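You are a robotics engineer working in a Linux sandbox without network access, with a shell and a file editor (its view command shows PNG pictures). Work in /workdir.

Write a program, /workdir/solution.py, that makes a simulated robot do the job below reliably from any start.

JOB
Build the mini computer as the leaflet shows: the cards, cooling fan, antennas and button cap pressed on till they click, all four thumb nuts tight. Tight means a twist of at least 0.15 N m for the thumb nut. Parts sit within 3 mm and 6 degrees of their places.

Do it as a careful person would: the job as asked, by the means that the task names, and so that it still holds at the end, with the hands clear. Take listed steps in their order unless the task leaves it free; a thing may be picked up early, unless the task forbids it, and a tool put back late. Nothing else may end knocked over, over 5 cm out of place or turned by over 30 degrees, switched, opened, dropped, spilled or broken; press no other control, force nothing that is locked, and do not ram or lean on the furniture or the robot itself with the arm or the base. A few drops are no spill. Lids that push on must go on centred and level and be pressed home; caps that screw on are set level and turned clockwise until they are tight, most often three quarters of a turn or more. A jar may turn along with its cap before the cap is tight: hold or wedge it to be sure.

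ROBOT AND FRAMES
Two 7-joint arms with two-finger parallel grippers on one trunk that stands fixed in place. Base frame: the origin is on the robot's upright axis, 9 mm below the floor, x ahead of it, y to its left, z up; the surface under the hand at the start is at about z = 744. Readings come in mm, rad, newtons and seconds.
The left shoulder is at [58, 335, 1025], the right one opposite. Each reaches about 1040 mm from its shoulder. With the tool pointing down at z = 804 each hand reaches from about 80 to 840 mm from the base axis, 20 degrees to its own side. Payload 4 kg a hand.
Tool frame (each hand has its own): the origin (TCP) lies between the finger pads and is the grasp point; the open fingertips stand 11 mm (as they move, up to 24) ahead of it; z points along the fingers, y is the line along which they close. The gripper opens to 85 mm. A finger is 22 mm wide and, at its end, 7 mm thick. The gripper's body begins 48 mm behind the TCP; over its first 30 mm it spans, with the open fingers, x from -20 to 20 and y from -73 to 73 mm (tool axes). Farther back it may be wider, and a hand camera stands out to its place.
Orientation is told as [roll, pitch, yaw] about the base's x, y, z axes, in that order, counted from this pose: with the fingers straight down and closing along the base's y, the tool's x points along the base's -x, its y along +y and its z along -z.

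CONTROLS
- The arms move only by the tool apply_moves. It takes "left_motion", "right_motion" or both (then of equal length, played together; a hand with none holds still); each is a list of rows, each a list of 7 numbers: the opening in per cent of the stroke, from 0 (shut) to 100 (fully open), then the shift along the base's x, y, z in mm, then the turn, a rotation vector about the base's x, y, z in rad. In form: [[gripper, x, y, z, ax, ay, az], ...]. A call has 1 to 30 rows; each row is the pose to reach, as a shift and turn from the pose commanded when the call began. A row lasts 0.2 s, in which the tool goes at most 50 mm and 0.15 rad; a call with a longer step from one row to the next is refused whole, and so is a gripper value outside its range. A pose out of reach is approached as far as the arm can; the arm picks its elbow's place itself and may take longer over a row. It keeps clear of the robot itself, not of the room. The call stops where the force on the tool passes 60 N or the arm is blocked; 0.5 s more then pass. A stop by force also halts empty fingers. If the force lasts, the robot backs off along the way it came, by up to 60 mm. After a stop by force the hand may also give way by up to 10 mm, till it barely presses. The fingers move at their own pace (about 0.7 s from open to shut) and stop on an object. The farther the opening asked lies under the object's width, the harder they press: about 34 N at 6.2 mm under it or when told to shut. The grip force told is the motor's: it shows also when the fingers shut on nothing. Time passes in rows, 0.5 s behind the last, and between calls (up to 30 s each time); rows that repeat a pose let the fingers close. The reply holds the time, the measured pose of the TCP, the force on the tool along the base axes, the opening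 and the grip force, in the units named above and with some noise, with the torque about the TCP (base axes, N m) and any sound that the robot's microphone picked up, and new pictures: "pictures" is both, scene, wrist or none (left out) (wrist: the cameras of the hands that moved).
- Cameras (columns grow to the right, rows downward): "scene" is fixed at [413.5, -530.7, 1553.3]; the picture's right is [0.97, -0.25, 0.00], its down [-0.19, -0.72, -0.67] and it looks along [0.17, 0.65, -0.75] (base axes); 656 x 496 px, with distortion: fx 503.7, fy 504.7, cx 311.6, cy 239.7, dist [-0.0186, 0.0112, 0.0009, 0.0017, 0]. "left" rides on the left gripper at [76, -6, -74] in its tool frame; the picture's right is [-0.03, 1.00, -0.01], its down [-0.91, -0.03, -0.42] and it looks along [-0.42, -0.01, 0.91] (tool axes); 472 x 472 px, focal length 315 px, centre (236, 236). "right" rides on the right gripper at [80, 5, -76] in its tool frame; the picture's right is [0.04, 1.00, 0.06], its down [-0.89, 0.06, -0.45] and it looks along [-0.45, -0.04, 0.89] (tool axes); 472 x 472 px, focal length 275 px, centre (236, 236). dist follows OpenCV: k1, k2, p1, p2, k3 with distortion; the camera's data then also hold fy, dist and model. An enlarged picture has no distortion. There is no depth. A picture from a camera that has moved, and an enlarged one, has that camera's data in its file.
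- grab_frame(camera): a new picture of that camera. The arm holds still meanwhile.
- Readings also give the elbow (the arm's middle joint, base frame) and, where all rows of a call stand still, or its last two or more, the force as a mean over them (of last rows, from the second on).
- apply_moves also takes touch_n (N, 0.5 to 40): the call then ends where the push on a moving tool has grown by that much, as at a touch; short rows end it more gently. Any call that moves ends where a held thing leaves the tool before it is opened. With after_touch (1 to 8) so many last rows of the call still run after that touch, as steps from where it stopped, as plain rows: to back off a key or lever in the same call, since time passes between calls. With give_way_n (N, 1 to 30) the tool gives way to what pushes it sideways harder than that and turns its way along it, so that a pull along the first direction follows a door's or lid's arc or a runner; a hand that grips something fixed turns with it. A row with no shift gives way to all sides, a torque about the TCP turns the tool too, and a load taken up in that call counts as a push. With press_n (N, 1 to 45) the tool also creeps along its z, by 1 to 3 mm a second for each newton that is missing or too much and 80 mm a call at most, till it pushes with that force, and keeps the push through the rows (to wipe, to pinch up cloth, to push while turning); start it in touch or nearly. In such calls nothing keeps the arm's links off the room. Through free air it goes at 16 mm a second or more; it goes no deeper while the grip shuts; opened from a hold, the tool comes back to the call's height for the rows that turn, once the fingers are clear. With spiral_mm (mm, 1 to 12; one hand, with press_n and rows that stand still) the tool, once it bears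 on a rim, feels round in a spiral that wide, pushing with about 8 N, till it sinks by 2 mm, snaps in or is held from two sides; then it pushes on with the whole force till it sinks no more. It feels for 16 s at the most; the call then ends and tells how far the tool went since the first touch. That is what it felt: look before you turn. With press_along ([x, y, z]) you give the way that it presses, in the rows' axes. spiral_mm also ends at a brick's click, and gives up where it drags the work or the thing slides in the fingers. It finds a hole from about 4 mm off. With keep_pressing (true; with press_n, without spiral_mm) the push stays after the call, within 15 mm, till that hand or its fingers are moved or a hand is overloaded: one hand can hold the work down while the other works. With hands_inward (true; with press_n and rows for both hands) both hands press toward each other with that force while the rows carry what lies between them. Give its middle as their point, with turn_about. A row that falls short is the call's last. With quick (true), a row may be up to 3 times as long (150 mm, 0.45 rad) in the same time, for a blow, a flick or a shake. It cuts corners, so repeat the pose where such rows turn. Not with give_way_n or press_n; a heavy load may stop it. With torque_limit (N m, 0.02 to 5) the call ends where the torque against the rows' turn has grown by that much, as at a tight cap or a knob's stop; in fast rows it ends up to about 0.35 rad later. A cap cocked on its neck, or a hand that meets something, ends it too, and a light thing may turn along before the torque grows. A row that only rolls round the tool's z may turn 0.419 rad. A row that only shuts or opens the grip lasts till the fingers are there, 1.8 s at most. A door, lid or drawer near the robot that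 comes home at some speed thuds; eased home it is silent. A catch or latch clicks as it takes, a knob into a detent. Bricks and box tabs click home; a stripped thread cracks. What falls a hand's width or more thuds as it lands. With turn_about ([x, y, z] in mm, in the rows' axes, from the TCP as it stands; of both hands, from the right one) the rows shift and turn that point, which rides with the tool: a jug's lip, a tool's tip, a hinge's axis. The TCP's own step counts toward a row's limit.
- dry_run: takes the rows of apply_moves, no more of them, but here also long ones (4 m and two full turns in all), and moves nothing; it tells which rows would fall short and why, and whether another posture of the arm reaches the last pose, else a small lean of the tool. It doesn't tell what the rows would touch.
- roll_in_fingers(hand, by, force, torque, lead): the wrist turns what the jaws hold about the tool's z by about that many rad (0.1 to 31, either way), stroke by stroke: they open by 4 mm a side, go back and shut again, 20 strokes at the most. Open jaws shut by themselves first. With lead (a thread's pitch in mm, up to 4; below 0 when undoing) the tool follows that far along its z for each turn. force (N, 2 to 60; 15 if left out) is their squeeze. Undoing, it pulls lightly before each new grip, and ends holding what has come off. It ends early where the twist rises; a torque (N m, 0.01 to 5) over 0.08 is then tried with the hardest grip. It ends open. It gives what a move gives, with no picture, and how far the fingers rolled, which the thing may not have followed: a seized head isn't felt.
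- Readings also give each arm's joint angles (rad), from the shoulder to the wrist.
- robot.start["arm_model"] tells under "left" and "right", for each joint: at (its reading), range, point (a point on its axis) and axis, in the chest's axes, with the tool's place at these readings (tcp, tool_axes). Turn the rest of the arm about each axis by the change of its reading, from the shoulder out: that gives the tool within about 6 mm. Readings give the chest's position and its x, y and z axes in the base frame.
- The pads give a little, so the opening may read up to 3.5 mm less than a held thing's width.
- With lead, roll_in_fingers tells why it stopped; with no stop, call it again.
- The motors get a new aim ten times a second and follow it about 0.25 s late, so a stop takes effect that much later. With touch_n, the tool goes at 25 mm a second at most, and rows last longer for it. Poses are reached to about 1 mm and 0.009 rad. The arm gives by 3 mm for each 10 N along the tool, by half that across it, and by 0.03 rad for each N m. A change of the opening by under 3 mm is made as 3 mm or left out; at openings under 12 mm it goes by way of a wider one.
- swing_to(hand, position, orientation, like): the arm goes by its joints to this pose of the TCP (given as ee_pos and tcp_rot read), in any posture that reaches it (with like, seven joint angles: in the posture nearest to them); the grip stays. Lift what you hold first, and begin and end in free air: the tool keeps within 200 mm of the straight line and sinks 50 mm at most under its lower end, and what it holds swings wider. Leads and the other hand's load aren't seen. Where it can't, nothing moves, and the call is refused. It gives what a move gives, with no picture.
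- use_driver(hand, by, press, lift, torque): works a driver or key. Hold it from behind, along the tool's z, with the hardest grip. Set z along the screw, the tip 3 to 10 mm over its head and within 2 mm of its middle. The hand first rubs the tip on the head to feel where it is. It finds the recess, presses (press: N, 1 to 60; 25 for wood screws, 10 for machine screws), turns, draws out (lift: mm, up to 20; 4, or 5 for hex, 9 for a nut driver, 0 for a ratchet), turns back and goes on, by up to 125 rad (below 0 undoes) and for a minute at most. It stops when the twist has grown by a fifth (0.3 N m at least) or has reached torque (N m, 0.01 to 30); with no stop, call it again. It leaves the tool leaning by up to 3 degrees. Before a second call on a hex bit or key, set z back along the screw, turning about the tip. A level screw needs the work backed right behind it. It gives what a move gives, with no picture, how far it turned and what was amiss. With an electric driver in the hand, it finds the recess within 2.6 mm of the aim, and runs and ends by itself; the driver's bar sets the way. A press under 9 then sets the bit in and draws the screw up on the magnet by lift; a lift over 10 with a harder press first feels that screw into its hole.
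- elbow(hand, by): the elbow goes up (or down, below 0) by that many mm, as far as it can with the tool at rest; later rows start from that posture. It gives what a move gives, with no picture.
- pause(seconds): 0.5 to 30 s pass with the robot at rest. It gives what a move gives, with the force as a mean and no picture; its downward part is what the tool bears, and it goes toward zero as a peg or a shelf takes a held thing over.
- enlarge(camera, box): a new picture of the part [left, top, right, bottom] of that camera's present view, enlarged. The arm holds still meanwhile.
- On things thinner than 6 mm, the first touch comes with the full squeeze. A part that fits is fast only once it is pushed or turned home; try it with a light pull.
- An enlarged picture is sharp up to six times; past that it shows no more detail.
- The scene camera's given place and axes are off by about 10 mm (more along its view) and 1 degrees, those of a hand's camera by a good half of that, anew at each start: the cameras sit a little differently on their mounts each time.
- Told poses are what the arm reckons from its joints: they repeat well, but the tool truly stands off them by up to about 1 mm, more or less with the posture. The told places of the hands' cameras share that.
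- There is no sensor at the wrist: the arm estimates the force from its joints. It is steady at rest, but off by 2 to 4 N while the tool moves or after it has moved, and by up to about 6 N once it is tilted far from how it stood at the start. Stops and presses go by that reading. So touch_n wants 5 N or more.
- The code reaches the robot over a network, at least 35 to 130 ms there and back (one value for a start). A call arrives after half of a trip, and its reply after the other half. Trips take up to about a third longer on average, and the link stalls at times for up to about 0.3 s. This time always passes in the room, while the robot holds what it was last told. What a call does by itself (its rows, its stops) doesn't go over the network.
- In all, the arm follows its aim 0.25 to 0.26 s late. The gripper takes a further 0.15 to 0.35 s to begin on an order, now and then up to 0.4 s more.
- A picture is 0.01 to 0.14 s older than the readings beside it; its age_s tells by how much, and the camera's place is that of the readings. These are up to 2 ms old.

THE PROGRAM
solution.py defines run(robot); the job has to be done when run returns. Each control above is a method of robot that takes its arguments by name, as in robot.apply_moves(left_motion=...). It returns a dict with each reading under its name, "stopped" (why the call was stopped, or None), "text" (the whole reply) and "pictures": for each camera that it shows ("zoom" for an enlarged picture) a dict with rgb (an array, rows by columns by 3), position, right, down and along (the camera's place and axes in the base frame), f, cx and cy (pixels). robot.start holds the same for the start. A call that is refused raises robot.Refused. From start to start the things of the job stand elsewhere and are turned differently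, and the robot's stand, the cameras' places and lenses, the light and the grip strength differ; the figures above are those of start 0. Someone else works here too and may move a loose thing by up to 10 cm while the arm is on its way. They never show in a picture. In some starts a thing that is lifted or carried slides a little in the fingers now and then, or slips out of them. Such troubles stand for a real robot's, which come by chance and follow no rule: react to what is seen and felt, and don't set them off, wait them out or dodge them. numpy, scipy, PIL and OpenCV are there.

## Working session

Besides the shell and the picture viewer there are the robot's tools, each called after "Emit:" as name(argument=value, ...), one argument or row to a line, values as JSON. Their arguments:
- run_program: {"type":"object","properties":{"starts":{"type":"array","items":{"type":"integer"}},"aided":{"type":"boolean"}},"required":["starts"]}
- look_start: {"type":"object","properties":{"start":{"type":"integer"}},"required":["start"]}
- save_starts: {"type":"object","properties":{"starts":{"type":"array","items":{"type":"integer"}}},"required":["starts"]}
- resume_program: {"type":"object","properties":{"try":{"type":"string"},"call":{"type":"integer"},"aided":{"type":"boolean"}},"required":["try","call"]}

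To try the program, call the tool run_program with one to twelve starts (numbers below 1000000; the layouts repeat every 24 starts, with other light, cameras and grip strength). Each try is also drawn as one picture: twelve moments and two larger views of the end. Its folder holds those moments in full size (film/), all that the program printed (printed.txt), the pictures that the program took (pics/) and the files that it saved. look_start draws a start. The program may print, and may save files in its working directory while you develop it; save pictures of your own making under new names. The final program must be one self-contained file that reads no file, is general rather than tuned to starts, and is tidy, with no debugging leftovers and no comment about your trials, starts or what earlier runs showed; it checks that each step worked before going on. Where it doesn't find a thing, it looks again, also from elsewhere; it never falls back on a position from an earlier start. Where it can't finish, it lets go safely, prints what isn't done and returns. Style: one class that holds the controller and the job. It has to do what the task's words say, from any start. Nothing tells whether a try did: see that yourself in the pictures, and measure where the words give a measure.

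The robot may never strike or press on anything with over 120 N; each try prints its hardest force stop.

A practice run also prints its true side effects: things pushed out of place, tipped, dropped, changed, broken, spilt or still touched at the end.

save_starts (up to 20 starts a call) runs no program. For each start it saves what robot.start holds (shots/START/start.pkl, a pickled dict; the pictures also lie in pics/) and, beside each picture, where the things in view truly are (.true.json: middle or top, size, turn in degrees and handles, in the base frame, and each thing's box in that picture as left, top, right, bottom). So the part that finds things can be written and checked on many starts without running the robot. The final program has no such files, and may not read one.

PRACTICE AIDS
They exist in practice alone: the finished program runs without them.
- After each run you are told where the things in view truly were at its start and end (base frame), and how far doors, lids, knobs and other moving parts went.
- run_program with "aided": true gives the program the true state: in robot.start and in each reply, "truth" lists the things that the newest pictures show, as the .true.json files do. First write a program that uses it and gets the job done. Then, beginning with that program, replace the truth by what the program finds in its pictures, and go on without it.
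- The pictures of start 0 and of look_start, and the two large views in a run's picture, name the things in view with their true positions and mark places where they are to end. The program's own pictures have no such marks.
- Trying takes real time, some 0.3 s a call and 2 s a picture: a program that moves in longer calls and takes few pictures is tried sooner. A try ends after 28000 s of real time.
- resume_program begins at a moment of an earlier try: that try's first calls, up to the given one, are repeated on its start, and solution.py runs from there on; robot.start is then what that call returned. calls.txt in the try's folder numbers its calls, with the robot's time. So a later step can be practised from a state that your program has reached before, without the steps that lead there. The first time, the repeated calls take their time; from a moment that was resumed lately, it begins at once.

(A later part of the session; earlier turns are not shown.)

```bash
cd /workdir && cat src/a_head.py src/b_shapes.py | head -c 29000
```

```text
"""Builds the mini computer of the leaflet with two arms.

Each part has a small solid model.  The hand cameras are calibrated on the base
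plate, the parts are found by fitting their models' outlines to the pictures, and
every part is measured again in the fingers, over its seat, before it goes in.
Lengths are in mm, angles in rad; poses are 4 x 4 matrices in the base frame.
"""
from itertools import islice, product
from types import SimpleNamespace as Record

import cv2
import numpy as np
from scipy.spatial.distance import cdist
from scipy.spatial.transform import Rotation

# ---------------------------------------------------------------- geometry

X, Y, Z = np.eye(3)
PI = np.pi
FINGERS_DOWN = np.diag([-1.0, 1.0, -1.0])
SIGNS = [(1, 1), (-1, 1), (-1, -1), (1, -1)]
inv, norm = np.linalg.inv, np.linalg.norm


def turn(vector):
    return Rotation.from_rotvec(vector).as_matrix()


def turn_of(matrix):
    return Rotation.from_matrix(matrix[:3, :3]).as_rotvec()


def turn_between(a, b):
    """The shortest rotation vector that takes one direction to another."""
    axis = np.cross(a, b)
    return unit(axis if norm(axis) > 1e-9 else np.cross(a, Y)) * np.arctan2(norm(axis), a @ b)


def frame(position=(0, 0, 0), axes=np.eye(3)):
    pose = np.eye(4)
    pose[:3, :3], pose[:3, 3] = axes, position
    return pose


def at(pose, points):
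    return np.asarray(points) @ pose[:3, :3].T + pose[:3, 3]


def moved(pose, shift=(0, 0, 0), twist=(0, 0, 0), about=None):
    """The pose turned about a point (its own origin if none is given), then shifted."""
    about = pose[:3, 3] if about is None else about
    axes = turn(twist)
    return frame(about - axes @ about + shift, axes) @ pose


def unit(vectors):
    return vectors / (norm(vectors, axis=-1, keepdims=True) + 1e-12)


def dot(a, b):
    return (a * b).sum(-1)


def wrap(angle, period=2 * PI):
    return (angle + period / 2) % period - period / 2


def heading(vector):
    return np.arctan2(vector[1], vector[0])


def steps(half, step):
    count = int(half / step + 1e-6)
    return step * np.arange(-count, count + 1)


# ---------------------------------------------------------------- models of the things

# A paint is the mix of log(red, green, blue) that is larger inside an outline than outside.
PAINTS = {"white": (1, 0, 0), "dark": (-.3, -.4, -.3), "red": (1, -1, 0), "blue": (0, -1, 1),
          "yellow": (.8, .2, -1), "green": (-.25, 1, -.75), "cloth": (-1.5, .5, 1), "steel": (.5, .3, .2),
          "brass": (1, 0, -.8)}
MIXES = np.array(list(PAINTS.values()), np.float32)
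STEEL = list(PAINTS).index("steel")  # mirrors the room, so it may be lighter or darker
CORNER, MARKING, FLANK = range(3)  # the sorts of edges; a flank is where a round side turns out of sight


def block(paint, x, y, length, width, z0, z1, fillet=0.0, form="box"):
    """One piece of a model.  Without thickness it is a marking; without paint it is only an obstacle."""
    return Record(paint=paint, centre=np.array([x, y, (z0 + z1) / 2]), fillet=fillet, form=form,
                  half=np.array([length, width, z1 - z0]) / 2)


def rod(paint, x, y, diameter, z0, z1, fillet=0.0, form="rod"):
    return block(paint, x, y, diameter, diameter, z0, z1, fillet, form)


POSTS = [(74 * i, 59 * j) for i, j in SIGNS]
STUDS = [(-35, 56), (35, 56)]
STEM = (40, -30)
SOCKET = -12
TRAY_HEIGHT = 8
TRAY_HOLDERS = [(-104, 25, 8.3, 76), (-67, 25, 8.3, 76), (-30, 25, 8.3, 68), (-68, -52.5, 52, 8.3), (64, -50, 22, 22)]


def card(paint, length):
    return [block("green", 0, 0, 1.6, length, 0, 30), block(paint, 0, 0, 4.8, length - 4.1, 9, 31.2, 0.4),
            *(block("brass", x, 0, 0, length - 2, 0.6, 5.3) for x in (-0.9, 0.9)),
            *(block(paint, x, 0, 0, length - 4.1, 9, 31.2) for x in (-0.9, 0.9))]


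def posts():
    return [piece for x, y in POSTS for piece in (
        rod(None, x, y, 11, 12, 17), rod("steel", x, y, 5.7, 17, 79, form="shaft"), rod("steel", x, y, 3.9, 81.2, 81.2))]


MODELS = {
    "base plate": [block("white", 0, 0, 172, 142, 0, 12.5, 3.5)] + posts(),
    "posts": posts(),
    "main board": [block(None, 0, 0, 164, 134, 0, 1.8), block("green", 0, 0, 164, 134, 1.8, 1.8),
                   block("red", 37, 0, 8.3, 76, 1.8, 8.4), block("red", 61, 0, 8.3, 76, 1.8, 8.4),
                   block("blue", -64, 0, 8.3, 68, 1.8, 8.4), block("yellow", SOCKET, -51, 52, 8.3, 1.8, 8.4),
                   block("dark", SOCKET, 0, 41, 41, 1.8, 5.3), block("steel", SOCKET, 56, 51.5, 21.5, 1.8, 20)]
    + [rod("green", x, y, 7.4, 1.8, 1.8, form="hole") for x, y in POSTS]
    + [block(None, 39, y, 23.5, 5.5, 1.8, 10) for y in (-56, 56)]
    + [block("dark", SOCKET + 27.2 * i, 21 * j, 3.4, 6, 1.8, 13.2) for i, j in SIGNS]
    + [block("dark", SOCKET + 21 * i, 27.2 * j, 6, 3.4, 1.8, 13.2) for i, j in SIGNS],
    "top plate": [block(None, 0, 0, 172, 142, 0, 3), block("white", 0, 0, 172, 142, 3, 3),
                  block(None, SOCKET, 0, 50, 54, 3, 19), rod("dark", *STEM, 5.7, 3, 9.1)]
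    + [rod("white", x, y, 7.2, 3, 3, form="hole") for x, y in POSTS]
    + [rod("yellow", x, y, 5.6, 3, 11) for x, y in STUDS]
    + [block("dark", SOCKET, 5.7 * (k - 3.5), 39.9, 2.26, 19.1, 19.1) for k in range(8)],
    "processor": [block("green", 0, 0, 34, 34, 0, 2), block(None, 0, 0, 31.4, 31.4, 2, 5),
                  block("steel", 0, 0, 29.8, 29.8, 5, 5)],
    "memory stick": card("red", 68),
    "storage card": card("blue", 60),
    "network card": card("yellow", 44),
    "heat sink": [block("yellow", 0, 0, 50, 50, 0, 20)] + [rod(None, 20 * i, 20 * j, 3.4, 20, 26) for i, j in SIGNS],
    "cooling fan": [block("dark", 0, 0, 49.8, 49.8, 0, 12)]
    + [rod("dark", 20 * i, 20 * j, 4.65, 12.1, 12.1) for i, j in SIGNS],
    "spacer": [rod("dark", 0, 0, 14, 0, 46)] + [rod("dark", 0, 0, 7, z, z) for z in (-0.1, 46.1)],
    "thumb nut": [rod("yellow", 0, 0, 22.15, 0, 11.9)] + [rod("dark", 0, 0, 6.6, z, z) for z in (-0.1, 12)],
    "antenna": [rod("dark", 0, 0, 12.1, 0, 27, 0.4), rod("dark", 0, 0, 9, 32, 50, form="shaft"),
                rod("dark", 0, 0, 8.3, 50, 68, form="shaft"), rod("dark", 0, 0, 7.65, 68, 80.3, 2.2)],
    "button cap": [rod("green", 0, 0, 17.9, 0, 11.8, 0.6), rod("dark", 0, 0, 6.6, -0.1, -0.1)],
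    "tray": [block("dark", 0, 0, 260, 154, 0, TRAY_HEIGHT, 1)]
    + [block(None, *holder, TRAY_HEIGHT, 15.5) for holder in TRAY_HOLDERS]
    + [rod(None, x, y, 4.5, TRAY_HEIGHT, 16) for x, y in product((20, 63, 107), (5, 50))],
    "leaflet": [block("white", 143, 0, 286, 400, 0, 0), block(None, 146, 0, 300, 414, -100, 0)],
    "table": [block("cloth", 0, 0, 800, 1200, 0, 0)],
    "surroundings": [block("cloth", 0, 0, 300, 300, 0, 0)],
    "parked hand": [rod(None, 0, 0, 230, -25, 420)],
    "walls": [block(None, 600, 0, 400, 3000, 0, 1500), block(None, 0, 800, 3000, 400, 0, 1500)],
}

# How many turns about its upright axis leave a thing looking the same; those not named are round.
FOLDS = {"base plate": 2, "main board": 1, "top plate": 1, "processor": 4, "memory stick": 2, "storage card": 2,
         "network card": 2, "heat sink": 4, "cooling fan": 4, "tray": 2}
STOCK = {"main board": 1, "top plate": 1, "base plate": 1, "tray": 1, "heat sink": 1, "cooling fan": 1,
         "memory stick": 2, "storage card": 1, "network card": 1, "processor": 1, "spacer": 4, "antenna": 2,
         "thumb nut": 4, "button cap": 1}
CARDS = ("memory stick", "storage card", "network card")
PLATES = ("base plate", "main board", "top plate")
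ON_TRAY = (*CARDS, "processor")
ENDS_ALIKE = ("spacer", "thumb nut")
MARKED_FACES = {"cooling fan": (12, 14), "button cap": (0, 4.5)}  # the height and half width of the blades and the hole


def rim(piece, step):
    """Points round a piece's level outline, inside its fillet, with their outward normals."""
    hx, hy = piece.half[:2] - piece.fillet
    if piece.form != "box":
        angles = np.linspace(0, 2 * PI, max(12, int(2 * PI * hx / step)), endpoint=False)
        out = np.c_[np.cos(angles), np.sin(angles), 0 * angles]
        return zip(hx * out, -out if piece.form == "hole" else out)
    return [(sign * depth * out + t * along, sign * out)
            for out, along, depth, span in ((X, Y, hx, hy), (Y, X, hy, hx)) for sign in (1, -1)
            for t in spread(span, step)]


def spread(half, step):
    count = max(1, round(2 * half / step))
    return half * ((2 * np.arange(count) + 1) / count - 1)


def edges_of(piece, step):
    """Samples a piece's edges: place, direction, the two faces that meet there, and the sort of edge."""
    if piece.half.min() == 0:
        axes = np.roll(np.eye(3), 2 - piece.half.argmin(), axis=0)
        face = axes[2] * (-1 if piece.centre @ axes[2] < 0 else 1)
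        return [(p @ axes, np.cross(face, out @ axes), face, out @ axes, MARKING)
                for p, out in rim(Record(half=axes @ piece.half, fillet=0, form=piece.form), step)]
    (hx, hy, hz), edges = piece.half - piece.fillet, []
    if piece.form != "shaft":
        no_foot = piece.paint in ("white", "steel") or piece.centre[2] - piece.half[2] > 10
        edges += [(p + hz * up, np.cross(Z, out), up, out, CORNER)
                  for up in ([Z] if no_foot else [Z, -Z]) for p, out in rim(piece, step)]
    if piece.half[2] > 1.6 and piece.form == "box":
        edges += [((i * hx, j * hy, z), Z, i * X, j * Y, CORNER) for i, j in SIGNS for z in spread(hz, step)]
    elif piece.half[2] > 1.6:
        edges += [(z * Z, sign * Z, 0 * Z, 0 * Z, FLANK) for sign in (1, -1) for z in spread(hz, step)]
    return edges


def shape_of(pieces):
    """A model's bounds, its solids, and a table of its edges with their fillets, paints and solids."""
    solids = [p for p in pieces if p.half.min() > 0]
    step, rows = 0.8 + max(norm(p.half) for p in pieces) / 35, []
    for piece in (p for p in pieces if p.paint):
        owner = next((k for k, solid in enumerate(solids) if solid is piece), -1)
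        rows += [(*(piece.centre + p), *along, *a, *b, sort, piece.half[0] if sort == FLANK else piece.fillet,
                  list(PAINTS).index(piece.paint), owner) for p, along, a, b, sort in edges_of(piece, step)]
    return Record(edges=np.array(rows), low=np.min([p.centre - p.half for p in pieces], 0),
                  high=np.max([p.centre + p.half for p in pieces], 0), **solids_of(solids))


def solids_of(pieces):
    return dict(centres=np.array([p.centre for p in pieces]).reshape(-1, 3),
                halves=np.array([p.half for p in pieces]).reshape(-1, 3),
                rounds=np.array([p.form != "box" for p in pieces], bool))


SHAPES = {kind: shape_of(pieces) for kind, pieces in MODELS.items()}


def thing(kind, pose, scale):
    return Record(kind=kind, shape=SHAPES[kind], pose=pose, scale=scale, seat=None, fixed=False, balked=())


def posed(part, pose, **more):
    return Record(**{**vars(part), "pose": pose, **more})


def spot(part, point):
    """Where a point of a part's model is in the base frame."""
    return at(part.pose, np.asarray(point, float) * part.scale)


def middle(part):
    return spot(part, (part.shape.low + part.shape.high) / 2)


def radius(part):
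    return part.scale * norm(part.shape.high - part.shape.low) / 2


def corners(part):
    return spot(part, list(product(*zip(part.shape.low, part.shape.high))))


def top(part):
    return corners(part)[:, 2].max()


def tiles(area, size):
    """The middles of squares of about that size that cover an area."""
    return spot(area, list(product(*(spread(half, size) for half in area.shape.high[:2]), [0])))


def crown(shape):
    """The height of a model on its upright axis."""
    return (shape.centres + shape.halves)[(abs(shape.centres) < shape.halves)[:, :2].all(1), 2].max()


def apart(part, same):
    """How far apart two poses of a part are, at its farthest corner."""
    return norm(corners(part) - corners(same), axis=1).max()


def slant(part):
    return np.arccos(np.clip(part.pose[2, 2], -1, 1))


def overturned(part):
    return moved(part.pose, twist=PI * part.pose[:3, 0], about=middle(part))


def righted(part):
    """The part's pose, told with its upper end as its top if both ends are alike."""
    return overturned(part) if part.kind in ENDS_ALIKE and slant(part) > PI / 2 else part.pose


def tip_ahead(opening):
    """How far the fingertips stand ahead of the TCP."""
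    return 24.4 - 0.00236 * (opening - 10) ** 2


def fingers(tool, opening):
    """The two fingers as a thing that hides what is behind it."""
    tip, side = tip_ahead(opening), opening / 2
    pieces = [piece for sign in (1, -1) for piece in (
        block(None, 0, sign * (side + 4), 23.5, 8.6, tip - 38, tip + .7),
        block(None, 0, sign * (side + 11), 17, 8, tip - 42, tip - 5),
        block(None, 0, sign * (side + 16), 32, 39, tip - 58, tip - 37),
        block(None, 0, sign * 40, 42, 80, -100, tip - 50))]
    shape = Record(low=np.array([-21, -80, -100]), high=np.array([21, 80, 25]), **solids_of(pieces))
    return Record(kind="fingers", shape=shape, pose=tool, scale=1.0)
```

```bash
cd /workdir && cat src/f_survey.py src/y_dev.py
```

```text
    # ------------------------------------------------------------ finding the things

    def picture_from(self, hand, eye, point, height=430):
        self.travel(hand, self.aimed(hand, np.r_[point[:2], self.table_z], np.r_[eye[:2], self.table_z + height], 0))
        return self.picture(hand)

    def overview(self):
        """Pictures of the whole table from high up.  The wall's side comes last, once the wall has been found."""
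        views = [self.picture_from("right", eye, point) for eye, point in (
            ((490, -130), (470, -90)), ((690, -110), (790, -80)), ((690, -380), (770, -430)), ((500, -420), (480, -470)))]
        views += [self.picture_from("left", eye, point) for eye, point in (
            ((490, 130), (470, 110)), ((690, 120), (790, 110)))]
        if not self.table:
            self.find_room(views)
        for x, ahead in ((690, 90), (500, -20)):
            y = min(spot(self.table, (0, 600, 0))[1] - 210, 500)
            views.append(self.picture_from("left", (x, y), (x + ahead, y + 40)))
        y = np.clip(spot(self.table, (-300, 600, 0))[1] - 170, 330, 560)
        self.rest["left"] = tool_pose((470 - 0.21 * y, y, 1040), PI + (y - 330) / 460)
        for view in views:
            view.blockers, view.cache = view.blockers + self.all("leaflet"), {}
        return views

    def find_room(self, views):
        """The table, the walls at its back and left, and the leaflet's stand."""
        table = thing("table", frame((640, 0, self.table_z)), 1.0)
        self.table = search(views, table, 440, 20, 0.6, axes=np.diag([0.35, 1, 1]))
        leaflet = thing("leaflet", self.table.pose @ frame((200, 0, 0), turn(-PI / 3 * Y)), 1.0)
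        self.things += [thing("walls", self.table.pose, 1.0), search(views, leaflet, 400, 16, 0.3)]

    def calibrate(self, views):
        """Finds the three plates and looks at them from all round, to learn the cameras' errors and the table's height."""
        self.take_stock(PLATES, views, lambda part: merit(part) + max(merit(sighting(view, part)) for view in views))
        plates = [part for part in self.things if part.kind in PLATES]
        if len(plates) < 2:
            raise RuntimeError("the plates can't be found")
        for hand, side in HANDS.items():
            point = min((plate.pose[:3, 3] for plate in plates), key=lambda p: norm(p[:2] - (500, 200 * side)))
            for number, yaw in enumerate((-1.9, -1.9, -0.7, -0.7, 0.7, 0.7, 1.9, 1.9)):
                for angle in PI * number + 0.9 * (number // 2) + np.array([0, 0.7, -0.7, 1.4, -1.4]):
                    eye = point + turn(angle * Z) @ (150, 0, 220 + 90 * (number % 3 == 0))
                    tool = self.aimed(hand, point, eye, yaw)
                    if tool[2, 3] > self.table_z + 125 and self.is_lookout(hand, tool):
                        self.travel(hand, tool)
                        views.append(self.picture(hand, point, 110))
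                        break
        for _ in range(3):
            agreeing = adjust(views, plates, self.correction)
        self.table_z, self.scale = plates[0].pose[2, 3], plates[0].scale
        self.things = [other for other in self.things if other.kind not in PLATES]
        self.log("calibration", agreeing, adjust.info, len(views), [(c[:3, 3], 1000 * turn_of(c)) for c in self.correction.values()], self.table_z, self.scale * 100)  #DEV
        if agreeing < 5:
            raise RuntimeError("the pictures of the plates don't agree")

    def size_up_leaflet(self, views):
        views, leaflet = [posed(view, view.pose, blockers=view.blockers[:1], cache={}) for view in views], self.all("leaflet")[0]
        pose = moved(leaflet.pose, (self.table_z + 4 - leaflet.pose[2, 3]) * Z)
        seen = max((fit(views, search(views, posed(leaflet, pose, scale=1 + more), 30, 5, 0.05), (5, 5, 1, 0, 0, .02), 4)
                    for more in steps(0.05, 0.01)), key=merit)
        self.log("leaflet", (seen.pose - leaflet.pose)[:3, 3], seen.scale, seen.score, seen.quality)  #DEV
        leaflet.pose, leaflet.scale = seen.pose, seen.scale

    def take_stock(self, kinds, views, rating=merit):
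        """Notes the standing things of some kinds.  Where they look alike, the best match gets the place."""
        found = [part for kind in kinds for part in self.find(kind, views)]
        self.log("stock", *[f"{p.kind[:4]} {rating(p):.2f}" for p in sorted(found, key=rating, reverse=True)[:sum(STOCK[k] for k in kinds) + 3]])  #DEV
        for part in sorted(found, key=rating, reverse=True):
            if self.missing(part.kind) and self.is_free(part, []) and rating(part) > 0.05:
                self.things.append(part)

    def missing(self, kind):
        return STOCK[kind] - len(self.all(kind))

    def is_lookout(self, hand, tool):
        return self.reaches(hand, tool) and self.room(hand, tool, self.balls(hand)) > 30 and self.route(hand, tool)

    def ground(self, point):
        """The height of what a thing at that point would stand on: the tray, or else the table."""
        trays = [tray for tray in self.all("tray") if distances(tray, [(*point[:2], self.table_z + 4)]) < 0]
        return self.table_z + TRAY_HEIGHT * self.scale * bool(trays)

    def all(self, kind):
        return [other for other in self.things if other.kind == kind]

    def standing(self, kind, point, yaw=0.0):
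        z = self.ground(point) if kind != "tray" else self.table_z
        z += (z - self.table_z) * (kind == "processor")  # on the tray it has a stand as high as the tray is thick
        return thing(kind, frame((*point[:2], z), turn(yaw * Z)), self.scale)

    def find(self, kind, views):
        """What may be standing things of a kind: in the tray's holders if it is kept there, else anywhere on the table."""
        step = float(np.clip(norm(SHAPES[kind].high[:2]) / 11, 2.5, 10))
        swing, peaks, found = PI / FOLDS.get(kind, np.inf), [], []
        if kind in ON_TRAY and self.all("tray"):
            reach, places = 3 * step, [at(pose, np.multiply((x, y, 0), self.scale)) for x, y, *_ in TRAY_HOLDERS
                                       for pose in likenesses("tray", self.all("tray")[0].pose)]
        else:
            reach, places = 24 * step, tiles(self.table, 40 * step)
        for place in places:
            peaks += matches(views, self.standing(kind, place), reach, step, swing, count=3)
        for peak in sorted(peaks, key=lambda peak: -peak.score)[:60]:
            if len(found) < 2 * STOCK[kind] + 4 and peak.score > 0.1 and self.is_free(peak, found):
                ways = [self.standing(kind, peak.pose[:3, 3], heading(peak.pose[:3, 0]) + angle)
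                        for angle in turns(4)[:4 // FOLDS.get(kind, 4)]]
                ways = [search(views, way, 2.5 * step, step / 2, min(swing, 2 * step / radius(way)), self.things) for way in ways]
                found.append(max((fit(views, way, (3, 3, 0, 0, 0, 0.05 * (swing > 0)), 3, self.things) for way in ways), key=merit))
                found[-1].score *= plainness(views, found[-1], self.things)
        return found

    def find_fallen(self, kind, views, places, reach, tilts):
        """Unknown things of a kind near the places, on whatever face and on whatever they lie, the likeliest first."""
        model, views = thing(kind, np.eye(4), self.scale), [without(view, self.things) for view in views]
        step, peaks = float(np.clip(radius(model) / 9, 3, 10)), []
        most = 0.2 if kind in PLATES else PI / 2 if kind in ENDS_ALIKE else PI
        for place, tilt, view in product(places, [tilt for tilt in tilts if -most < tilt <= most], views):
            part = posed(model, frame(axes=turn(tilt * Y)))
            part.pose = moved(part.pose, (*place[:2], self.table_z + 8 + np.ptp(corners(part)[:, 2]) / 2) - middle(part))
            if in_picture(view, project(view, middle(part))[0], -30):
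                swing = PI / (2 if tilt % PI else FOLDS.get(kind, np.inf))
                peaks += [at_best_depth([view, *(v for v in views if v is not view)], peak, np.arange(-12, 85, step))
                          for peak in matches([view], part, reach, step, swing, count=3) if peak.score > 0.15]
        found = []
        for peak in sorted(peaks, key=lambda peak: -peak.score):
            near = [apart(peak, part.peak) for part in found if norm(middle(peak) - middle(part.peak)) < 40]
            if len(found) < 14 and len(near) < max(12 / len(places), 2) and min(near, default=np.inf) > 2 * step \
                    and self.support(peak, 8):
                part = fit_freely(views, peak, step, 0.5 * (kind not in PLATES), self.things)
                part.pose = overturned(part) if is_overturned(views, part, self.things) else righted(part)
                found.append(posed(part, part.pose, peak=peak, score=part.score * self.support(part, min(reach / 7, 8))))
        found = sorted((part for part in found if part.score), key=merit, reverse=True)
        self.log(kind, [(middle(p).round().tolist(), round(slant(p) * 57.3), round(p.score, 2), round(p.quality, 2)) for p in found[:4]])  #DEV
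        return found

    def support(self, part, error):
        """How well a part could lie at its pose: 0 if it floats or is buried, 1 if it can't even topple."""
        points = np.r_[[middle(part)], part_balls(part)[:, :3]]
        gaps = np.min([points[:, 2] - self.table_z, *(distances(other, points) for other in self.things)], 0)
        if abs(gaps.min()) > error or hidden(Record(pose=frame(points[0] + 500 * Z)), points[:1] + error / 2 * Z, self.things):
            return 0.0
        feet = (points - points[0])[gaps < max(gaps.min(), 0) + error]
        return 1.0 if (feet @ (turn(np.outer(turns(12), Z)) @ X).T).max(0).min() > -error else 0.6

    def on_table(self, points, margin):
        return (abs(at(inv(self.table.pose), points)[..., :2]) < self.table.shape.high[:2] - margin).all()

    def is_free(self, part, more):
        """Whether the part's place is on the table and not taken by something else."""
        foot = part.pose[:3, 3]
        column = np.array([(*foot[:2], self.table_z + z, 0) for z in (1, 10, 20)])
        others = [other for other in [*self.things, *more] if other.kind != "tray"]
        return self.on_table(foot, 10) and clearance(column, others) > 5

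    def beside(self, part):
        return [other for other in self.things if other is not part]

    def lose(self, part):
        self.things = self.beside(part)
        self.lost.append(part)

    def look_round(self, point, half=None, count=3):
        """Pictures from several sides: of the table round a point, or close-ups that show `half` mm round it."""
        hand = min(HANDS, key=lambda hand: norm(point - self.shoulder[hand]) + 200 * bool(self.held[hand]))
        views, heights = [], (point[2] + 200, point[2] + 280) if half else (self.table_z + 340, self.table_z + 420)
        if not self.held[hand]:
            self.grip(hand, WIDE_OPEN)
        for height, angle in product(heights, (1.6, -1.6, 0, PI, 0.8, -0.8, 2.4, -2.4)):
            eye = point * (1, 1, 0) + turn((heading(self.shoulder[hand] - point) + angle) * Z) @ (115, 0, height)
            tool = self.aimed(hand, point, eye, 0)
            is_new = all(norm((self.imagined(hand, tool).pose - view.pose)[:2, 3]) > 60 for view in views)
            if len(views) < count and is_new and self.is_lookout(hand, tool):
                self.travel(hand, tool)
                views.append(self.picture(hand, point if half else None, half))
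        if not views:
            raise RuntimeError("no camera gets a view of the place")
        return views

    def locate(self, views, carrier, reach):
        """Measures where the tray or a plate of the computer is, with all on it; tells whether it is within that reach."""
        def rides(part):
            return part.seat if carrier.seat else not part.seat and self.ground(middle(part)) > self.table_z

        for far, step, swing in ((0, 1.5, 0), (12, 3, 0.1), (130, 8, 0.7)):
            if far <= reach:
                found = search(views, carrier, far, step, swing, self.beside(carrier))
                others = [posed(other, found.pose @ inv(carrier.pose) @ other.pose) if rides(other) else other
                          for other in self.beside(carrier)]
                seen = fit(views, found, (3, 3, 0, 0, 0, .03), 2.5, others)
                self.log("work", carrier.kind, (seen.pose - carrier.pose)[:2, 3], turn_of(seen.pose @ inv(carrier.pose))[2] * 57.3, seen.score, seen.quality, len(seen.edge.found))  #DEV
                if seen.quality > 0.5 and (apart(seen, carrier) < 2.5 or seen.quality > 0.65 and found.score > 0.2):
                    change = seen.pose @ inv(carrier.pose)
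                    for part in list(filter(rides, self.things)):
                        part.pose = change @ part.pose
                    return True
        return False

    def review(self, views):
        """Notes what has shifted and which loose things are gone, as far as the pictures show them well."""
        for carrier in self.all("tray") + [part for part in self.things if part.seat and part.kind in PLATES][-1:]:
            if min(doubt(view, carrier, self.beside(carrier), corners(carrier)) for view in views) < 0.8:
                self.locate(views, carrier, 130)
        for part in [part for part in self.things if part.kind in HOLDS and not part.seat]:
            others = self.beside(part)
            showing = [view for view in views if in_picture(view, project(view, corners(part))[0], 10).all()
                       and hidden(view, corners(part), [*view.blockers, *others]).mean() < 0.6]
            if len(showing) > 1 and fit(showing, part, (2, 2, 0, 0, 0, .03), 3, others).quality < 0.3:
                self.log("gone", part.kind, middle(part))  #DEV
                self.lose(part)

    def hunt(self, kind, views, area):
        """Looks closely at whatever in an area may be a missing thing of that kind, until one of them is."""
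        reach = 16 * np.clip(radius(thing(kind, None, self.scale)) / 9, 3, 10)
        places, tried, found = tiles(area, 1.9 * reach), [], []
        for guess in self.find_fallen(kind, views, places, reach, steps(PI, PI if kind == "processor" else PI / 2)):
            if len(tried) < 3 + self.attempt and all(norm(middle(guess) - place) > 20 for place in tried) \
                    and not any(merit(part) > 0.35 for part in found):
                tried.append(middle(guess))
                close = self.look_round(middle(guess), radius(guess) + 30)
                found += self.find_fallen(kind, close, tried[-1:], 25, steps(PI, PI / 8))
        self.things += sorted((part for part in found if merit(part) > 0.23), key=merit)[-1:]

    def loose(self, kind):
        """The parts of a kind that are still to be built in, after a search for what has been moved or has slipped."""
        while self.lost:
            part = self.lost.pop(0)
            if self.missing(part.kind):
                point = np.r_[middle(part)[:2], self.table_z]
                views = self.look_round(point)
                self.review(views)
                self.hunt(part.kind, views, thing("surroundings", frame(point), 1.0))
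        if all(part.seat for part in self.all(kind)):
            self.hunt(kind, self.overview(), self.table)
        parts = [part for part in self.all(kind) if not part.seat]
        if not parts:
            raise RuntimeError(f"the {kind} can't be found")
        return parts

    def survey(self):
        if self.table and self.things[2:] and getattr(self, "resumed", 0): return  #DEV
        self.things, self.table = [], None
        views = self.overview()
        self.calibrate(list(views))
        self.size_up_leaflet(views)
        for kinds in (PLATES, ["tray"], ["heat sink"], ["cooling fan"], ["memory stick"]):
            self.take_stock(kinds, views)
        for tray in self.all("tray"):  # the memory sticks tell its two ends apart
            if sum(at(inv(tray.pose), middle(part))[0] for part in self.all("memory stick")) > 0:
                tray.pose = moved(tray.pose, twist=PI * Z)
        for kinds in (["network card"], ["storage card"], ["processor"], ["spacer", "antenna"], ["thumb nut"], ["button cap"]):
            self.take_stock(kinds, views)
    def trace(self, control, arguments, reply):  #DEV
        self.calls = getattr(self, "calls", 0) + 1  #DEV
        self.truth = reply.get("truth")  #DEV
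        extra = [l for l in reply["text"].split("\n") if not l.startswith(("t:", "left_", "right_", "chest", "taken", "left joints", "right joints")) and "times; it" not in l]  #DEV
        hand = "left" if "left_motion" in arguments or arguments.get("hand") == "left" or arguments.get("camera") == "left" else "right"  #DEV
        if control == "pause": hand = getattr(self, "last_hand", hand)  #DEV
        self.last_hand = hand  #DEV
        r = self.reading  #DEV
        with open("trace.txt", "a") as f:  #DEV
            print(self.calls, control, hand, {k: (len(v) if "motion" in k else v) for k, v in arguments.items()}, "t", r["t"], r[hand + "_ee_pos"], r[hand + "_tcp_rot"], "F", r[hand + "_force"], "T", r[hand + "_torque"], "w", r[hand + "_grip_width"], r[hand + "_finger_force"], "q", r[hand + "_joint angles"], r[hand + "_elbow"], extra or "", file=f)  #DEV
        if extra and control != "elbow": self.log(control, " | ".join(extra).replace("the force on the tool changed by as much as was asked", "TOUCH").replace("; the commanded pose now lies on the row's line, as far along as the tool got", ""))  #DEV
    def log(self, *words):  #DEV
        with open("log.txt", "a") as f, np.printoptions(precision=2, suppress=True, linewidth=200):  #DEV
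            print(f"[{getattr(self, 'calls', 0)} v{getattr(self, 'nview', 0) - 1}]", *(round(float(w), 2) if isinstance(w, (float, np.floating)) else str(w).replace("np.float64", "").replace("array", "") for w in words), file=f)  #DEV
    def keep(self, view):  #DEV
        import pickle  #DEV
        view.number = getattr(self, "nview", 0); self.nview = view.number + 1  #DEV
        with open("views.pkl", "ab") as f:  #DEV
            pickle.dump({**vars(view), "cache": {}, "rgb": cv2.imencode(".png", view.rgb)[1], "call": self.calls, "truth": getattr(self, "truth", None), "held": [(t.part.kind, t.in_hand, t.part.scale) for t in [self.held[view.hand]] if t], "width": self.width(view.hand), "things": [(t.kind, t.pose, t.scale) for t in self.things]}, f)  #DEV
    def snapshot(self, name):  #DEV
        import pickle  #DEV
        d = {k: v for k, v in vars(self).items() if k not in ("robot", "reading")}  #DEV
        for t in [*self.things, self.table]: vars(t).pop("edge", None)  #DEV
        pickle.dump(d, open(f"state_{self.calls:04d}.pkl", "wb")); self.log("=====", name)  #DEV
    def restore(self, text):  #DEV
        import pickle, base64, zlib  #DEV
        vars(self).update(pickle.loads(zlib.decompress(base64.b64decode(text)))); self.nview = 0  #DEV
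```

```bash
cd /workdir && cat src/g_handle.py; cat dev/lib.py dev/state.py dev/dry.py | head -c 12000
```

```text
    # ------------------------------------------------------------ planning holds

    def effort(self, hand, tool, opening, part, approach=30):
        """How awkward it is to have the open fingers round the part at that pose; infinite if it can't be done."""
        if not self.reaches(hand, tool) or not self.reaches(hand, moved(tool, approach * Z)):
            return np.inf
        balls = hand_balls(opening)
        if self.room(hand, tool, balls, part) < -0.3 or self.room(hand, moved(tool, 150 * Z), balls) < 5:
            return np.inf
        gap, arm = self.room(hand, moved(tool, -6 * way_in(tool)), balls, part), posture(self.shoulder[hand], tool)
        return 0.03 * max(0, 7 - gap) ** 2 + 0.01 * arm.roll ** 4 + 0.3 * arm.swing ** 2 + (arm.stretch / 800) ** 12

    def effort_at(self, goal, grasp, entry=0):
        tool = moved(goal @ inv(grasp.in_hand), 1.5 * Z)
        return self.effort(grasp.hand, tool, grasp.width + RELEASE, grasp.part, max(30, entry + 14))

    def grasps(self, part, ways):
        """Those of the ways to hold a part that a hand can get at, the easiest first."""
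        found = []
        for way, hand in product(ways, HANDS):
            balks = sum(abs(way.tool[:3, 1] @ tool[:3, 1]) > 0.85 and norm(at(way.tool - tool, 15 * Z)) < 12 for tool in part.balked)
            cost = way.cost + 4 * balks + self.effort(hand, way.tool, way.width + SLACK, part) if balks < 3 else np.inf
            if cost < np.inf and clearance(placed_balls(way.tool, hand_balls(way.width + 6)), [part]) > 0.3 \
                    and self.room(hand, way.tool, hand_balls(way.width), part) > -1:
                found.append(Record(part=part, hand=hand, in_hand=inv(way.tool) @ part.pose, width=way.width,
                                    tries=way.tries, cost=cost))
        return sorted(found, key=cost_of)

    def plan(self, part, goals, entry=0):
        """The easiest grasp that carries a part to one of the goals, or None."""
        best = Record(cost=np.inf)
        for tilt in (0, 0.15, 0.3, 0.45, 0.6):
            if 3 * tilt ** 2 > best.cost:
                break
            for grasp, goal in product(self.grasps(part, holds(part, {tilt, -tilt})), goals):
                if grasp.cost < best.cost - 0.1:
                    cost = grasp.cost + self.effort_at(goal, grasp, entry)
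                    best = min(best, Record(**{**vars(grasp), "cost": cost, "goal": goal}), key=cost_of)
        return best if best.cost < np.inf else None

    def clearing(self, part):
        """The roomiest place on the table within easy reach of both hands."""
        places = [np.array([520 + x, y, self.table_z]) for x, y in product(steps(140, 20), steps(240, 20))]
        return max((place for place in places if self.on_table(place, 70)), key=lambda place:
                   clearance(np.array([(*place, 0)]), self.beside(part), 150) - norm(place[:2] - (520, 0)) / 7)

    def free_spots(self, part, axes, near, gap):
        """Poses in which a part could rest on the bare table with a gap round it, place by place from a point on."""
        resting = posed(part, frame(axes=axes))
        resting.pose[:3, 3] = -np.r_[middle(resting)[:2], bottom(resting)]
        balls, others = part_balls(resting), self.beside(part)
        for shift in sorted(product(steps(300, 20), repeat=2), key=norm):
            place = np.r_[near[:2] + shift, self.table_z]
            if self.on_table(place, 40) and clearance(np.array([(*place, 0)]), others) > gap:
                frames = [frame(place, turn(angle * Z)) for angle in sorted(wrap(turns(24)), key=abs)]
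                yield [there @ resting.pose for there in frames if self.on_table(at(there, balls[:, :3]), 15)
                       and clearance(placed_balls(there, balls), others, gap) >= gap]

    def lies_awkwardly(self, part, pose):
        """Whether a part would lie on its side so that no hand can lean in over its top to stand it up."""
        tool = tool_pose(pose[:3, 3] + 30 * Z, heading(pose[:3, 2]) + PI, 0.6 * np.cross(Z, pose[:3, 2]))
        return abs(pose[2, 2]) < 0.5 and all(self.effort(hand, tool, 30, part) == np.inf for hand in HANDS)

    def resting_place(self, grasps, near):
        """The best grasp and pose for setting a part on the table, or None."""
        for option in sorted((option for grasp in grasps for option in attitudes(grasp)), key=cost_of)[:30]:
            grasp, best = option.grasp, Record(cost=np.inf)
            for poses in islice(filter(None, self.free_spots(grasp.part, option.axes, near, 22)), 0, 100, 12):
                for pose in (moved(pose, option.height * Z) for pose in poses):
                    cost = self.effort_at(moved(pose, Z), grasp) + 9 * self.lies_awkwardly(grasp.part, pose)
                    if cost < best.cost and (not self.holder() or self.route(grasp.hand, moved(pose @ inv(grasp.in_hand), 25 * Z))):
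                        best = Record(grasp=grasp, pose=pose, cost=cost)
                if best.cost < 9:
                    break
            if best.cost < np.inf:
                return best
        return None

    def meeting(self, grasp, step, near):
        """Where, and by which grasp, the other hand can take a pinched flat part over; None if it can't."""
        giving, taker = inv(grasp.in_hand), OTHER[grasp.hand]
        if grasp.tries < -2 or not (step.kind in CARDS or step.kind in FOLDS and giving[2, 2] > -0.5):
            return None
        for way in holds(posed(grasp.part, np.eye(4)), (0, 0.3, -0.3, 0.6, -0.6)):
            hands = [(grasp.hand, giving, hand_balls(grasp.width)), (taker, way.tool, hand_balls(way.width + SLACK))]
            gaps = [gap_between(*(placed_balls(tool, balls[balls[:, 2] < z]) for _, tool, balls in hands)) for z in (30, -45)]
            taking = Record(part=grasp.part, hand=taker, in_hand=inv(way.tool), width=way.width, tries=way.tries, cost=0)
            opposed = -giving[:3, 2] @ way.tool[:3, 2]
            if gaps[0] < 5 or gaps[1] < 18 or opposed > 0.95 or step.kind in ON_TRAY and not self.suits(taking, step):
                continue
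            down, across = unit(giving[:3, 2] + way.tool[:3, 2]), unit(giving[:3, 2] - way.tool[:3, 2])
            for (share, height), yaw in product(((1, 70), (0.4, 150), (0, 150)), np.roll((0, 0.5, -0.5), self.attempt)):
                side, place = turn(yaw * Z) @ Y * HANDS[taker], share * near + (1 - share) * np.array([500, 0, near[2]])
                taking.pose = frame(place + height * Z, np.c_[-Z, side, np.cross(-Z, side)] @ [down, across, np.cross(down, across)])
                if all(self.reaches(hand, taking.pose @ tool @ frame(-back * Z), 1.32 + 0.35 * opposed)
                       and self.room(hand, taking.pose @ tool, balls, grasp.part) > 25
                       for (hand, tool, balls), back in product(hands, (0, 70))):
                    taking.gaps = gaps  #DEV
                    return taking
        return None

    # ------------------------------------------------------------ handling parts

    def rise(self, hand, by, pace=12):
        """Lifts the hand by the steepest way that leads out from round a thing."""
        tool = self.tool(hand)
        self.move(hand, pulled_in(self.shoulder[hand], moved(tool, -max(by, 0) * way_in(tool))), pace=pace)

    def close_ups(self, hand, part, tool):
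        """Two pictures of a part, from either side of the way by which the tool comes to it."""
        views, balls = [], np.r_[hand_balls(0), hand_balls(WIDE_OPEN)]
        for side in (50, -50):
            pose = pulled_in(self.shoulder[hand], tool @ frame((-15, side, -60)))
            for _ in range(12):
                if self.room(hand, pose, balls) < 12:
                    options = [moved(pose, 12 * Z + shift * pose[:3, 1]) for shift in (0, -side / 4)]
                    pose = max((pulled_in(self.shoulder[hand], option) for option in options),
                               key=lambda option: round(self.room(hand, option, balls) / 4))
            self.travel(hand, pose)
            views.append(self.picture(hand, middle(part), radius(part) + 25))
        return views

    def examine(self, grasp):
        """Measures where a part is, from the way by which the hand is to come to it."""
        part, others = grasp.part, self.beside(grasp.part)
        views = self.close_ups(grasp.hand, part, part.pose @ inv(grasp.in_hand))
        seen = measure(views, part, others)
        self.log("look", part.kind, middle(seen) - middle(part), slant(seen) * 57.3, seen.score, seen.quality, *measure.info)  #DEV
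        if merit(seen) < 0.15:
            self.lose(part)
            raise RuntimeError(f"the {part.kind} isn't where it was")
        part.pose = moved(seen.pose, max(self.table_z - bottom(seen), 0) * Z)
        if is_overturned(views, part, others):
            self.log("overturned", is_overturned.info)  #DEV
            part.pose = overturned(part)
            raise RuntimeError(f"the {part.kind} lies the other way up")

    def reach_round(self, grasp):
        """Lowers the open fingers round a part."""
        part, hand, tool = grasp.part, grasp.hand, grasp.part.pose @ inv(grasp.in_hand)
        along, part.balked = way_in(tool), (*part.balked, tool)
        self.grip(hand, grasp.width + SLACK)
        self.travel(hand, pulled_in(self.shoulder[hand], moved(tool, (min((corners(part) - tool[:3, 3]) @ along) - 36) * along)))
        if not self.feel(hand, moved(tool, -6 * along), 5, along):
            self.feel(hand, moved(tool, 2 * (not grasp.tries) * along), 2, along)
        if (tool - self.tool(hand))[:3, 3] @ along > 2:
            raise RuntimeError(f"the fingers met something beside the {part.kind}")

    def take(self, grasp):
        """Picks a part up, or takes it out of the other hand."""
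        part, hand = grasp.part, grasp.hand
        if not self.held[OTHER[hand]]:
            self.examine(grasp)
        self.reach_round(grasp)
        is_flat = top(part) - bottom(part) < 7 and grasp.tries == 0  # a hard squeeze would make the fingertips climb over it
        self.grip(hand, (grasp.width - 3) * is_flat)
        self.log("gripped", self.width(hand), grasp.width, self.reading[hand + "_finger_force"], (self.tool(hand) @ grasp.in_hand - part.pose)[:3, 3])  #DEV
        if not self.is_holding(grasp):
            self.grip(hand, max(self.width(hand), grasp.width) + SLACK)
            raise RuntimeError(f"the fingers missed the {part.kind}")
        grasp.in_hand = frame((inv(self.tool(hand)) @ part.pose - grasp.in_hand)[:3, 3] * (1, 0, 1)) @ grasp.in_hand
        self.held[hand], self.things, part.balked = grasp, self.beside(part), ()
        if self.held[OTHER[hand]]:
            self.release(OTHER[hand])
        on_work = clearance(part_balls(part), [other for other in self.things if other.seat]) < 3
        self.rise(hand, 75 if on_work else 25, 7)
        self.check_hold(hand)

    def check_hold(self, hand):
        """Measures how the part lies in the fingers, in which it may have slid down or swivelled."""
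        grasp, part = self.held[hand], self.carried(hand, self.tool(hand))
        view = self.picture(hand, middle(part), radius(part) + 18)
        if not self.is_holding(grasp):
            raise RuntimeError(f"the {part.kind} has slipped out")
        if part.kind == "base plate":
            return
        down, closing = way_in(view.tool), view.tool[:3, 1]
        axes = np.array([down, np.cross(closing, down), closing])
        seen = fit([view], part, (.1, 1.5, .5, .01, .01, .02) if part.kind in PLATES else (1, 0, .5, 0, 0, 0), 2, axes=axes)
        if grasp.width > 6:  # a card that is seen edge-on doesn't show how deep it sits
            slid = search([view], part, 12, 1.5, 0.3, axes=axes * [[1], [0.2], [1]])
            slid = fit([view], slid, (2, .1, .5, .02, .02, .05), 2, axes=axes)
            if slid.quality > max(seen.quality + 0.2, 0.6):
                self.log("SLID", apart(slid, part), seen.quality)  #DEV
                seen = slid
        self.log("hold", part.kind, axes @ (middle(seen) - middle(part)), (axes @ turn_of(seen.pose @ inv(part.pose)) * 57.3)[2], seen.quality, "w", self.width(hand))  #DEV
        if seen.quality > 0.45:
            grasp.in_hand = inv(view.tool) @ seen.pose

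    def release(self, hand):
        """Opens the fingers until they press on nothing.  Returns what they held."""
        grasp = self.held[hand]
        opening = max(grasp.width, self.width(hand) - 1) + RELEASE
        for wider in (0, 5, 10):
            self.grip(hand, opening + wider)
            if self.reading[hand + "_finger_force"] < 1.5:
                break
        self.held[hand] = None
        return grasp.part

    def let_go(self, hand, pose):
        """Lets go of a part that now rests at the pose, and lifts the fingers clear of it."""
        part = self.release(hand)
        part.pose = righted(posed(part, pose))
        self.things.append(part)
        self.rise(hand, max(top(part) + 40, self.table_z + 125) - self.tool(hand)[2, 3], 20)

    def set_down(self, hand, goal):
        """Rests what the hand holds on the table."""
        self.travel(hand, moved(goal @ inv(self.held[hand].in_hand), 25 * Z))
        self.check_hold(hand)
        self.feel(hand, moved(goal @ inv(self.held[hand].in_hand), -1 * Z), 3)
        self.let_go(hand, moved(goal, (self.table_z - bottom(posed(self.held[hand].part, goal))) * Z))

    def put_aside(self, hand):
        place = self.resting_place([self.held[hand]], self.clearing(None))
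        if not place:
            raise RuntimeError(f"there is no place to set the {self.held[hand].part.kind} down")
        self.log("aside", place.pose[:3, 3], place.pose[:3, 2], *yaw_and_lean(place.pose @ inv(place.grasp.in_hand)))  #DEV
        self.set_down(hand, place.pose)

    def hand_over(self, taking):
        """Shows a pinched part to the other hand, which takes it if it lies in the fingers as expected."""
        giver = OTHER[taking.hand]
        grasp = self.held[giver]
        self.log("hand over", taking.pose[:3, 3], taking.gaps)  #DEV
        grasp.tries -= 1
        self.travel(giver, taking.pose @ inv(grasp.in_hand))
        self.helping, part = giver, self.carried(giver, self.tool(giver))
        views = self.close_ups(taking.hand, part, part.pose @ inv(taking.in_hand))
        seen = fit(views, part, (1.5, 1.5, 1.5 * (part.kind in CARDS), .03, .03, .03), 3, axes=part.pose[:3, :3].T)
        self.log("shown", middle(seen) - middle(part), turn_of(seen.pose @ inv(part.pose)) * 57.3, seen.quality)  #DEV
        if seen.quality > 0.3:
            taking.part.pose = seen.pose
            self.take(taking)
        self.dismiss_helper()

    def rake(self, part):
        """Draws a part that no hand can take to a roomier or nearer place, with the fingertips on top of it."""
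        point, shut, others, options = np.r_[middle(part)[:2], top(part) - 3], hand_balls(0), self.beside(part), []
        inward = unit((self.clearing(part) - point) * (1, 1, 0))
        is_raised = bottom(part) > self.table_z + 4  # what it lies on may come along, so it is only drawn a short way
        for hand, tilt, yaw, angle in product(HANDS, (0, 0.3, 0.6, 0.8, 0.9, 0.97), (0, 1.5, -1.5), steps(2.5, 0.5)):
            out, shift = heading(point - self.shoulder[hand]), turn(angle * Z) @ inward * (20 if is_raised else 50 + 60 * tilt)
            tools = [touching(point + t * shift, tool_pose(point, out + PI + yaw, turn(out * Z) @ Y * tilt * (0.3 * t - 1))[:3, :3])
                     for t in np.linspace(0, 1, 5)]
            if all(self.reaches(hand, tool) and self.room(hand, tool, shut, part) > 0 for tool in tools):
                gaps = [clearance(part_balls(posed(part, moved(part.pose, t * shift + 9 * Z))), others, 15) for t in (0.3, 0.6, 1)]
                options.append(Record(hand=hand, tools=tools, cost=5 * tilt + 4 * abs(angle) - min(gaps) - gaps[-1]))
        if options:
            best = min(options, key=cost_of)
            self.log("rake", best.hand, point, (best.tools[-1] - best.tools[0])[:3, 3], *yaw_and_lean(best.tools[0]))  #DEV
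            hand, start, end = best.hand, best.tools[0], best.tools[-1]
            self.fingertips_on(hand, point, start[:3, :3])
            lower = (self.tool(hand) - start)[2, 3] * Z
            self.press(hand, 6, self.way(hand, [moved(end, lower)], 6), give_way_n=12)
            part.pose = moved(part.pose, (self.tool(hand) - start)[:3, 3] * (1, 1, 0))
            self.rise(hand, 90)
import os
os.environ['OPENBLAS_NUM_THREADS']='1'
import sys,glob,pickle,json,time
sys.path.insert(0,'/workdir/dev')
from mont import montage
_f='/tmp/all_%d.py'%os.getpid(); open(_f,'w').write(''.join(open(f).read() for f in sorted(glob.glob('/workdir/src/[a-y]_*.py')))); exec(compile(open(_f).read(),_f,'exec'))
np.set_printoptions(precision=3,suppress=True,linewidth=200)
def save(f,rgb): cv2.imwrite(f,np.ascontiguousarray(rgb[:,:,::-1]) if rgb.ndim==3 else rgb)
def draw(view,parts,others=(),gam=.7,k=1,text=''):
    im=(255*(view.rgb/255)**gam).astype(np.uint8); im=cv2.resize(im,None,fx=k,fy=k,interpolation=cv2.INTER_CUBIC if k>=1 else cv2.INTER_AREA)
    for p in parts:
        e=edge_offsets(view,p,.8,[o for o in others if o is not p]); u=(project(view,e.points)[0]+.5)*k-.5
        ok=((abs(e.offsets)<.31+.7*e.pixel[:,None])&(e.weights>.12)).any(1)
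        for a,o in zip(u,ok): cv2.circle(im,(int(a[0]*16),int(a[1]*16)),10,(0,255,255) if o else (255,0,255),-1,cv2.LINE_AA,4)
    cv2.putText(im,text,(2,14),0,.5,(255,255,0),1)
    return im
def views_of(run):
    out=[]
    with open(f'/workdir/runs/{run}/views.pkl','rb') as f:
        while True:
            try: d=pickle.load(f)
            except EOFError: return out
            d['rgb']=cv2.imdecode(d['rgb'],1); d.setdefault('blockers',d.get('fingers')); out.append(Record(**d))
def truth_of(s):
    T={}
    for c in ['scene','left','right']:
        for t in json.load(open(f'/workdir/shots/{s}/pics/000_{c}.true.json'))['things']: T[(t['name'],tuple(t['centre']))]=t
    return list(T.values())
def ortho(V,z,res=2.5,x0=150,x1=1300,y0=-900,y1=900):
    gx,gy=np.meshgrid(np.arange(x1,x0,-res),np.arange(y1,y0,-res),indexing='ij');P=np.dstack([gx,gy,0*gx+z])
    out=np.zeros(gx.shape+(3,),np.uint8);best=np.full(gx.shape,1e9)
    for v in V:
        u,d=project(v,P);ok=in_picture(v,u,1);Q=P[::4,::4];h=hidden(v,Q.reshape(-1,3),v.blockers).reshape(Q.shape[:2]).astype(np.uint8)
        ok&=cv2.resize(cv2.dilate(h,np.ones((3,3))),gx.shape[::-1])==0
        c=norm(P-v.pose[:3,3],axis=2);ok&=c<best;best[ok]=c[ok];out[ok]=cv2.remap(v.rgb,u.astype(np.float32),None,1)[ok]
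    for x in range(200,x1,200): cv2.line(out,(0,int((x1-x)/res)),(9999,int((x1-x)/res)),(255,255,255),1) ;cv2.putText(out,str(x),(0,int((x1-x)/res)),0,.4,(255,255,0))
    for y in range(-800,y1,200): cv2.line(out,(int((y1-y)/res),0),(int((y1-y)/res),9999),(255,255,255),1);cv2.putText(out,str(y),(int((y1-y)/res),12),0,.4,(255,255,0))
    return out
def table_z(s): 
    t=[t for t in truth_of(s) if t['name']=='spacer' or t['name']=='thumb nut']; return min(a['centre'][2]-a['size'][2]/2 for a in t)
import re
def reading_of(run,call):
    l=open(f'/workdir/runs/{run}/trace.txt').read().split('\n');l=[x for x in l if x.startswith(f'{call} ')][0];m=re.findall(r'\[([^\]]*)\]',l[l.index('} t '):])
    return frame(eval(m[0]),Rotation.from_euler('xyz',eval(m[1])).as_matrix()@FINGERS_DOWN)
from lib import *
class Fake:
    def __init__(s,n): s.start=pickle.load(open(f'/workdir/shots/{n%24}/start.pkl','rb'))
def state(run,call):
    b=ComputerBuilder(Fake(int(run.split('start')[1])));f=sorted(glob.glob(f'/workdir/runs/{run}/state_*.pkl'));f=[x for x in f if int(x[-8:-4])<=call][-1] if call else f[0]
    vars(b).update(pickle.load(open(f,'rb')))
    for t in b.things:
        t.shape=SHAPES[t.kind]
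        if hasattr(t.seat,'kind'): t.seat=next(s for s in LEAFLET if s.kind==t.seat.kind and norm((s.place-t.seat.place)[:2])<1)
    b.attempt=0;b.log=lambda *a:print(*[str(x).replace('np.float64','') for x in a]);return b
# whole-job dry run on the kinematic stand-in, vision stubbed
from sim import *
import lib
class Kin2(Kin):
    def apply_moves(s,**a):
        r=super().apply_moves(**a);b=s.b
        for h in HANDS:
            if 1:
                g=b.held[h] or (b.taking if b.taking and b.taking.hand==h else None)
                s.r[h+"_finger_force"]=r[h+"_finger_force"]=30*bool(g and b.opening[h]<g.width)
                if g and b.opening[h]<g.width: s.r[h+'_grip_width']=r[h+'_grip_width']=g.width
        if a.get("touch_n") and any(b.opening[h]==0 and not b.held[h] and h+"_motion" in a for h in HANDS): r["stopped"]="touch"
        if a.get('press_n',0)>20: r['text']='heard: snap'
        return r
    def roll_in_fingers(s,**a): return {**s.r,'stopped':'torque asked','text':''}
def dry(run,call=0,quiet=('plan','grasps','aside','hand over','TROUBLE','tight','stage','base move')):
    b=state(run,call);b.robot=Kin2(int(run.split('start')[1]));b.robot.b=b;b.reading=b.robot.r;b.taking=None;b.resumed=1
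    for t in b.things: t.fixed=False;t.balked=()
    for tray in b.all('tray'):
        if sum(at(inv(tray.pose),middle(p))[0] for p in b.things if p.kind in CARDS and not p.seat)>0: tray.pose=moved(tray.pose,twist=PI*Z)
    b.held={h:None for h in HANDS};b.opening={h:85 for h in HANDS}
    b.log=lambda *a:print('  ',*[np.round(x,2) if isinstance(x,(float,np.ndarray,list)) else x for x in a]) if str(a[0]).startswith(quiet) else 0
    def m(v,p,o): return posed(p,p.pose,score=1,quality=1)
    m.info=();lib.measure=m;lib.is_overturned=lambda *a:False
    b.picture=lambda h,*a:Record(tool=b.tool(h),**vars(b.imagined(h,b.tool(h))));lib.fit=lambda v,p,*a,**k:posed(p,p.pose,quality=.35,edge=Record(found=[]))
    b.check_hold=b.check_work=lambda h:0;b.locate=lambda *a:True
    take=b.take
    def t(g): b.taking=g;take(g);b.taking=None
    b.take=t
    for h in HANDS: b.move(h,b.rest[h]);b.call('elbow',hand=h,by=150)
    return b
if __name__=='__main__':
    for run in sys.argv[1:]:
        b=dry(run,0,('grasps','aside','hand over','TROUBLE','tight','stage','base move'));b.done=0;b.last=99;t0=time.time();b.build();print(run,time.time()-t0)
def at_call(run,call,quiet=('plan','grasps','aside','hand over','TROUBLE','rake')):
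    b=dry(run,call,quiet);r=dict(b.robot.r)
    for l in open(f'/workdir/runs/{run}/trace.txt'):
        w=l.split()
        if int(w[0])<=call:
            m=re.findall(r'\[[^\]]*\]',l[l.index('} t '):]);h=w[2]
            r.update({h+'_ee_pos':eval(m[0]),h+'_tcp_rot':eval(m[1]),h+'_joint angles':eval(m[4]),h+'_elbow':np.array(eval(m[5])),h+'_grip_width':float(l.split(' w ')[1].split()[0])})
    b.robot.r=b.reading=r
    for h in HANDS: b.opening[h]=b.width(h)
    V=[v for v in views_of(run) if v.call<=call];old=b.things;b.things=[thing(*t) for t in V[-1].things];b.lost=[]
    for t in b.things:
        o=[o for o in old if o.kind==t.kind and o.seat and norm(middle(o)-middle(t))<8]
        if o: t.seat,t.fixed=o[0].seat,o[0].seat is not True
    return b,V
```

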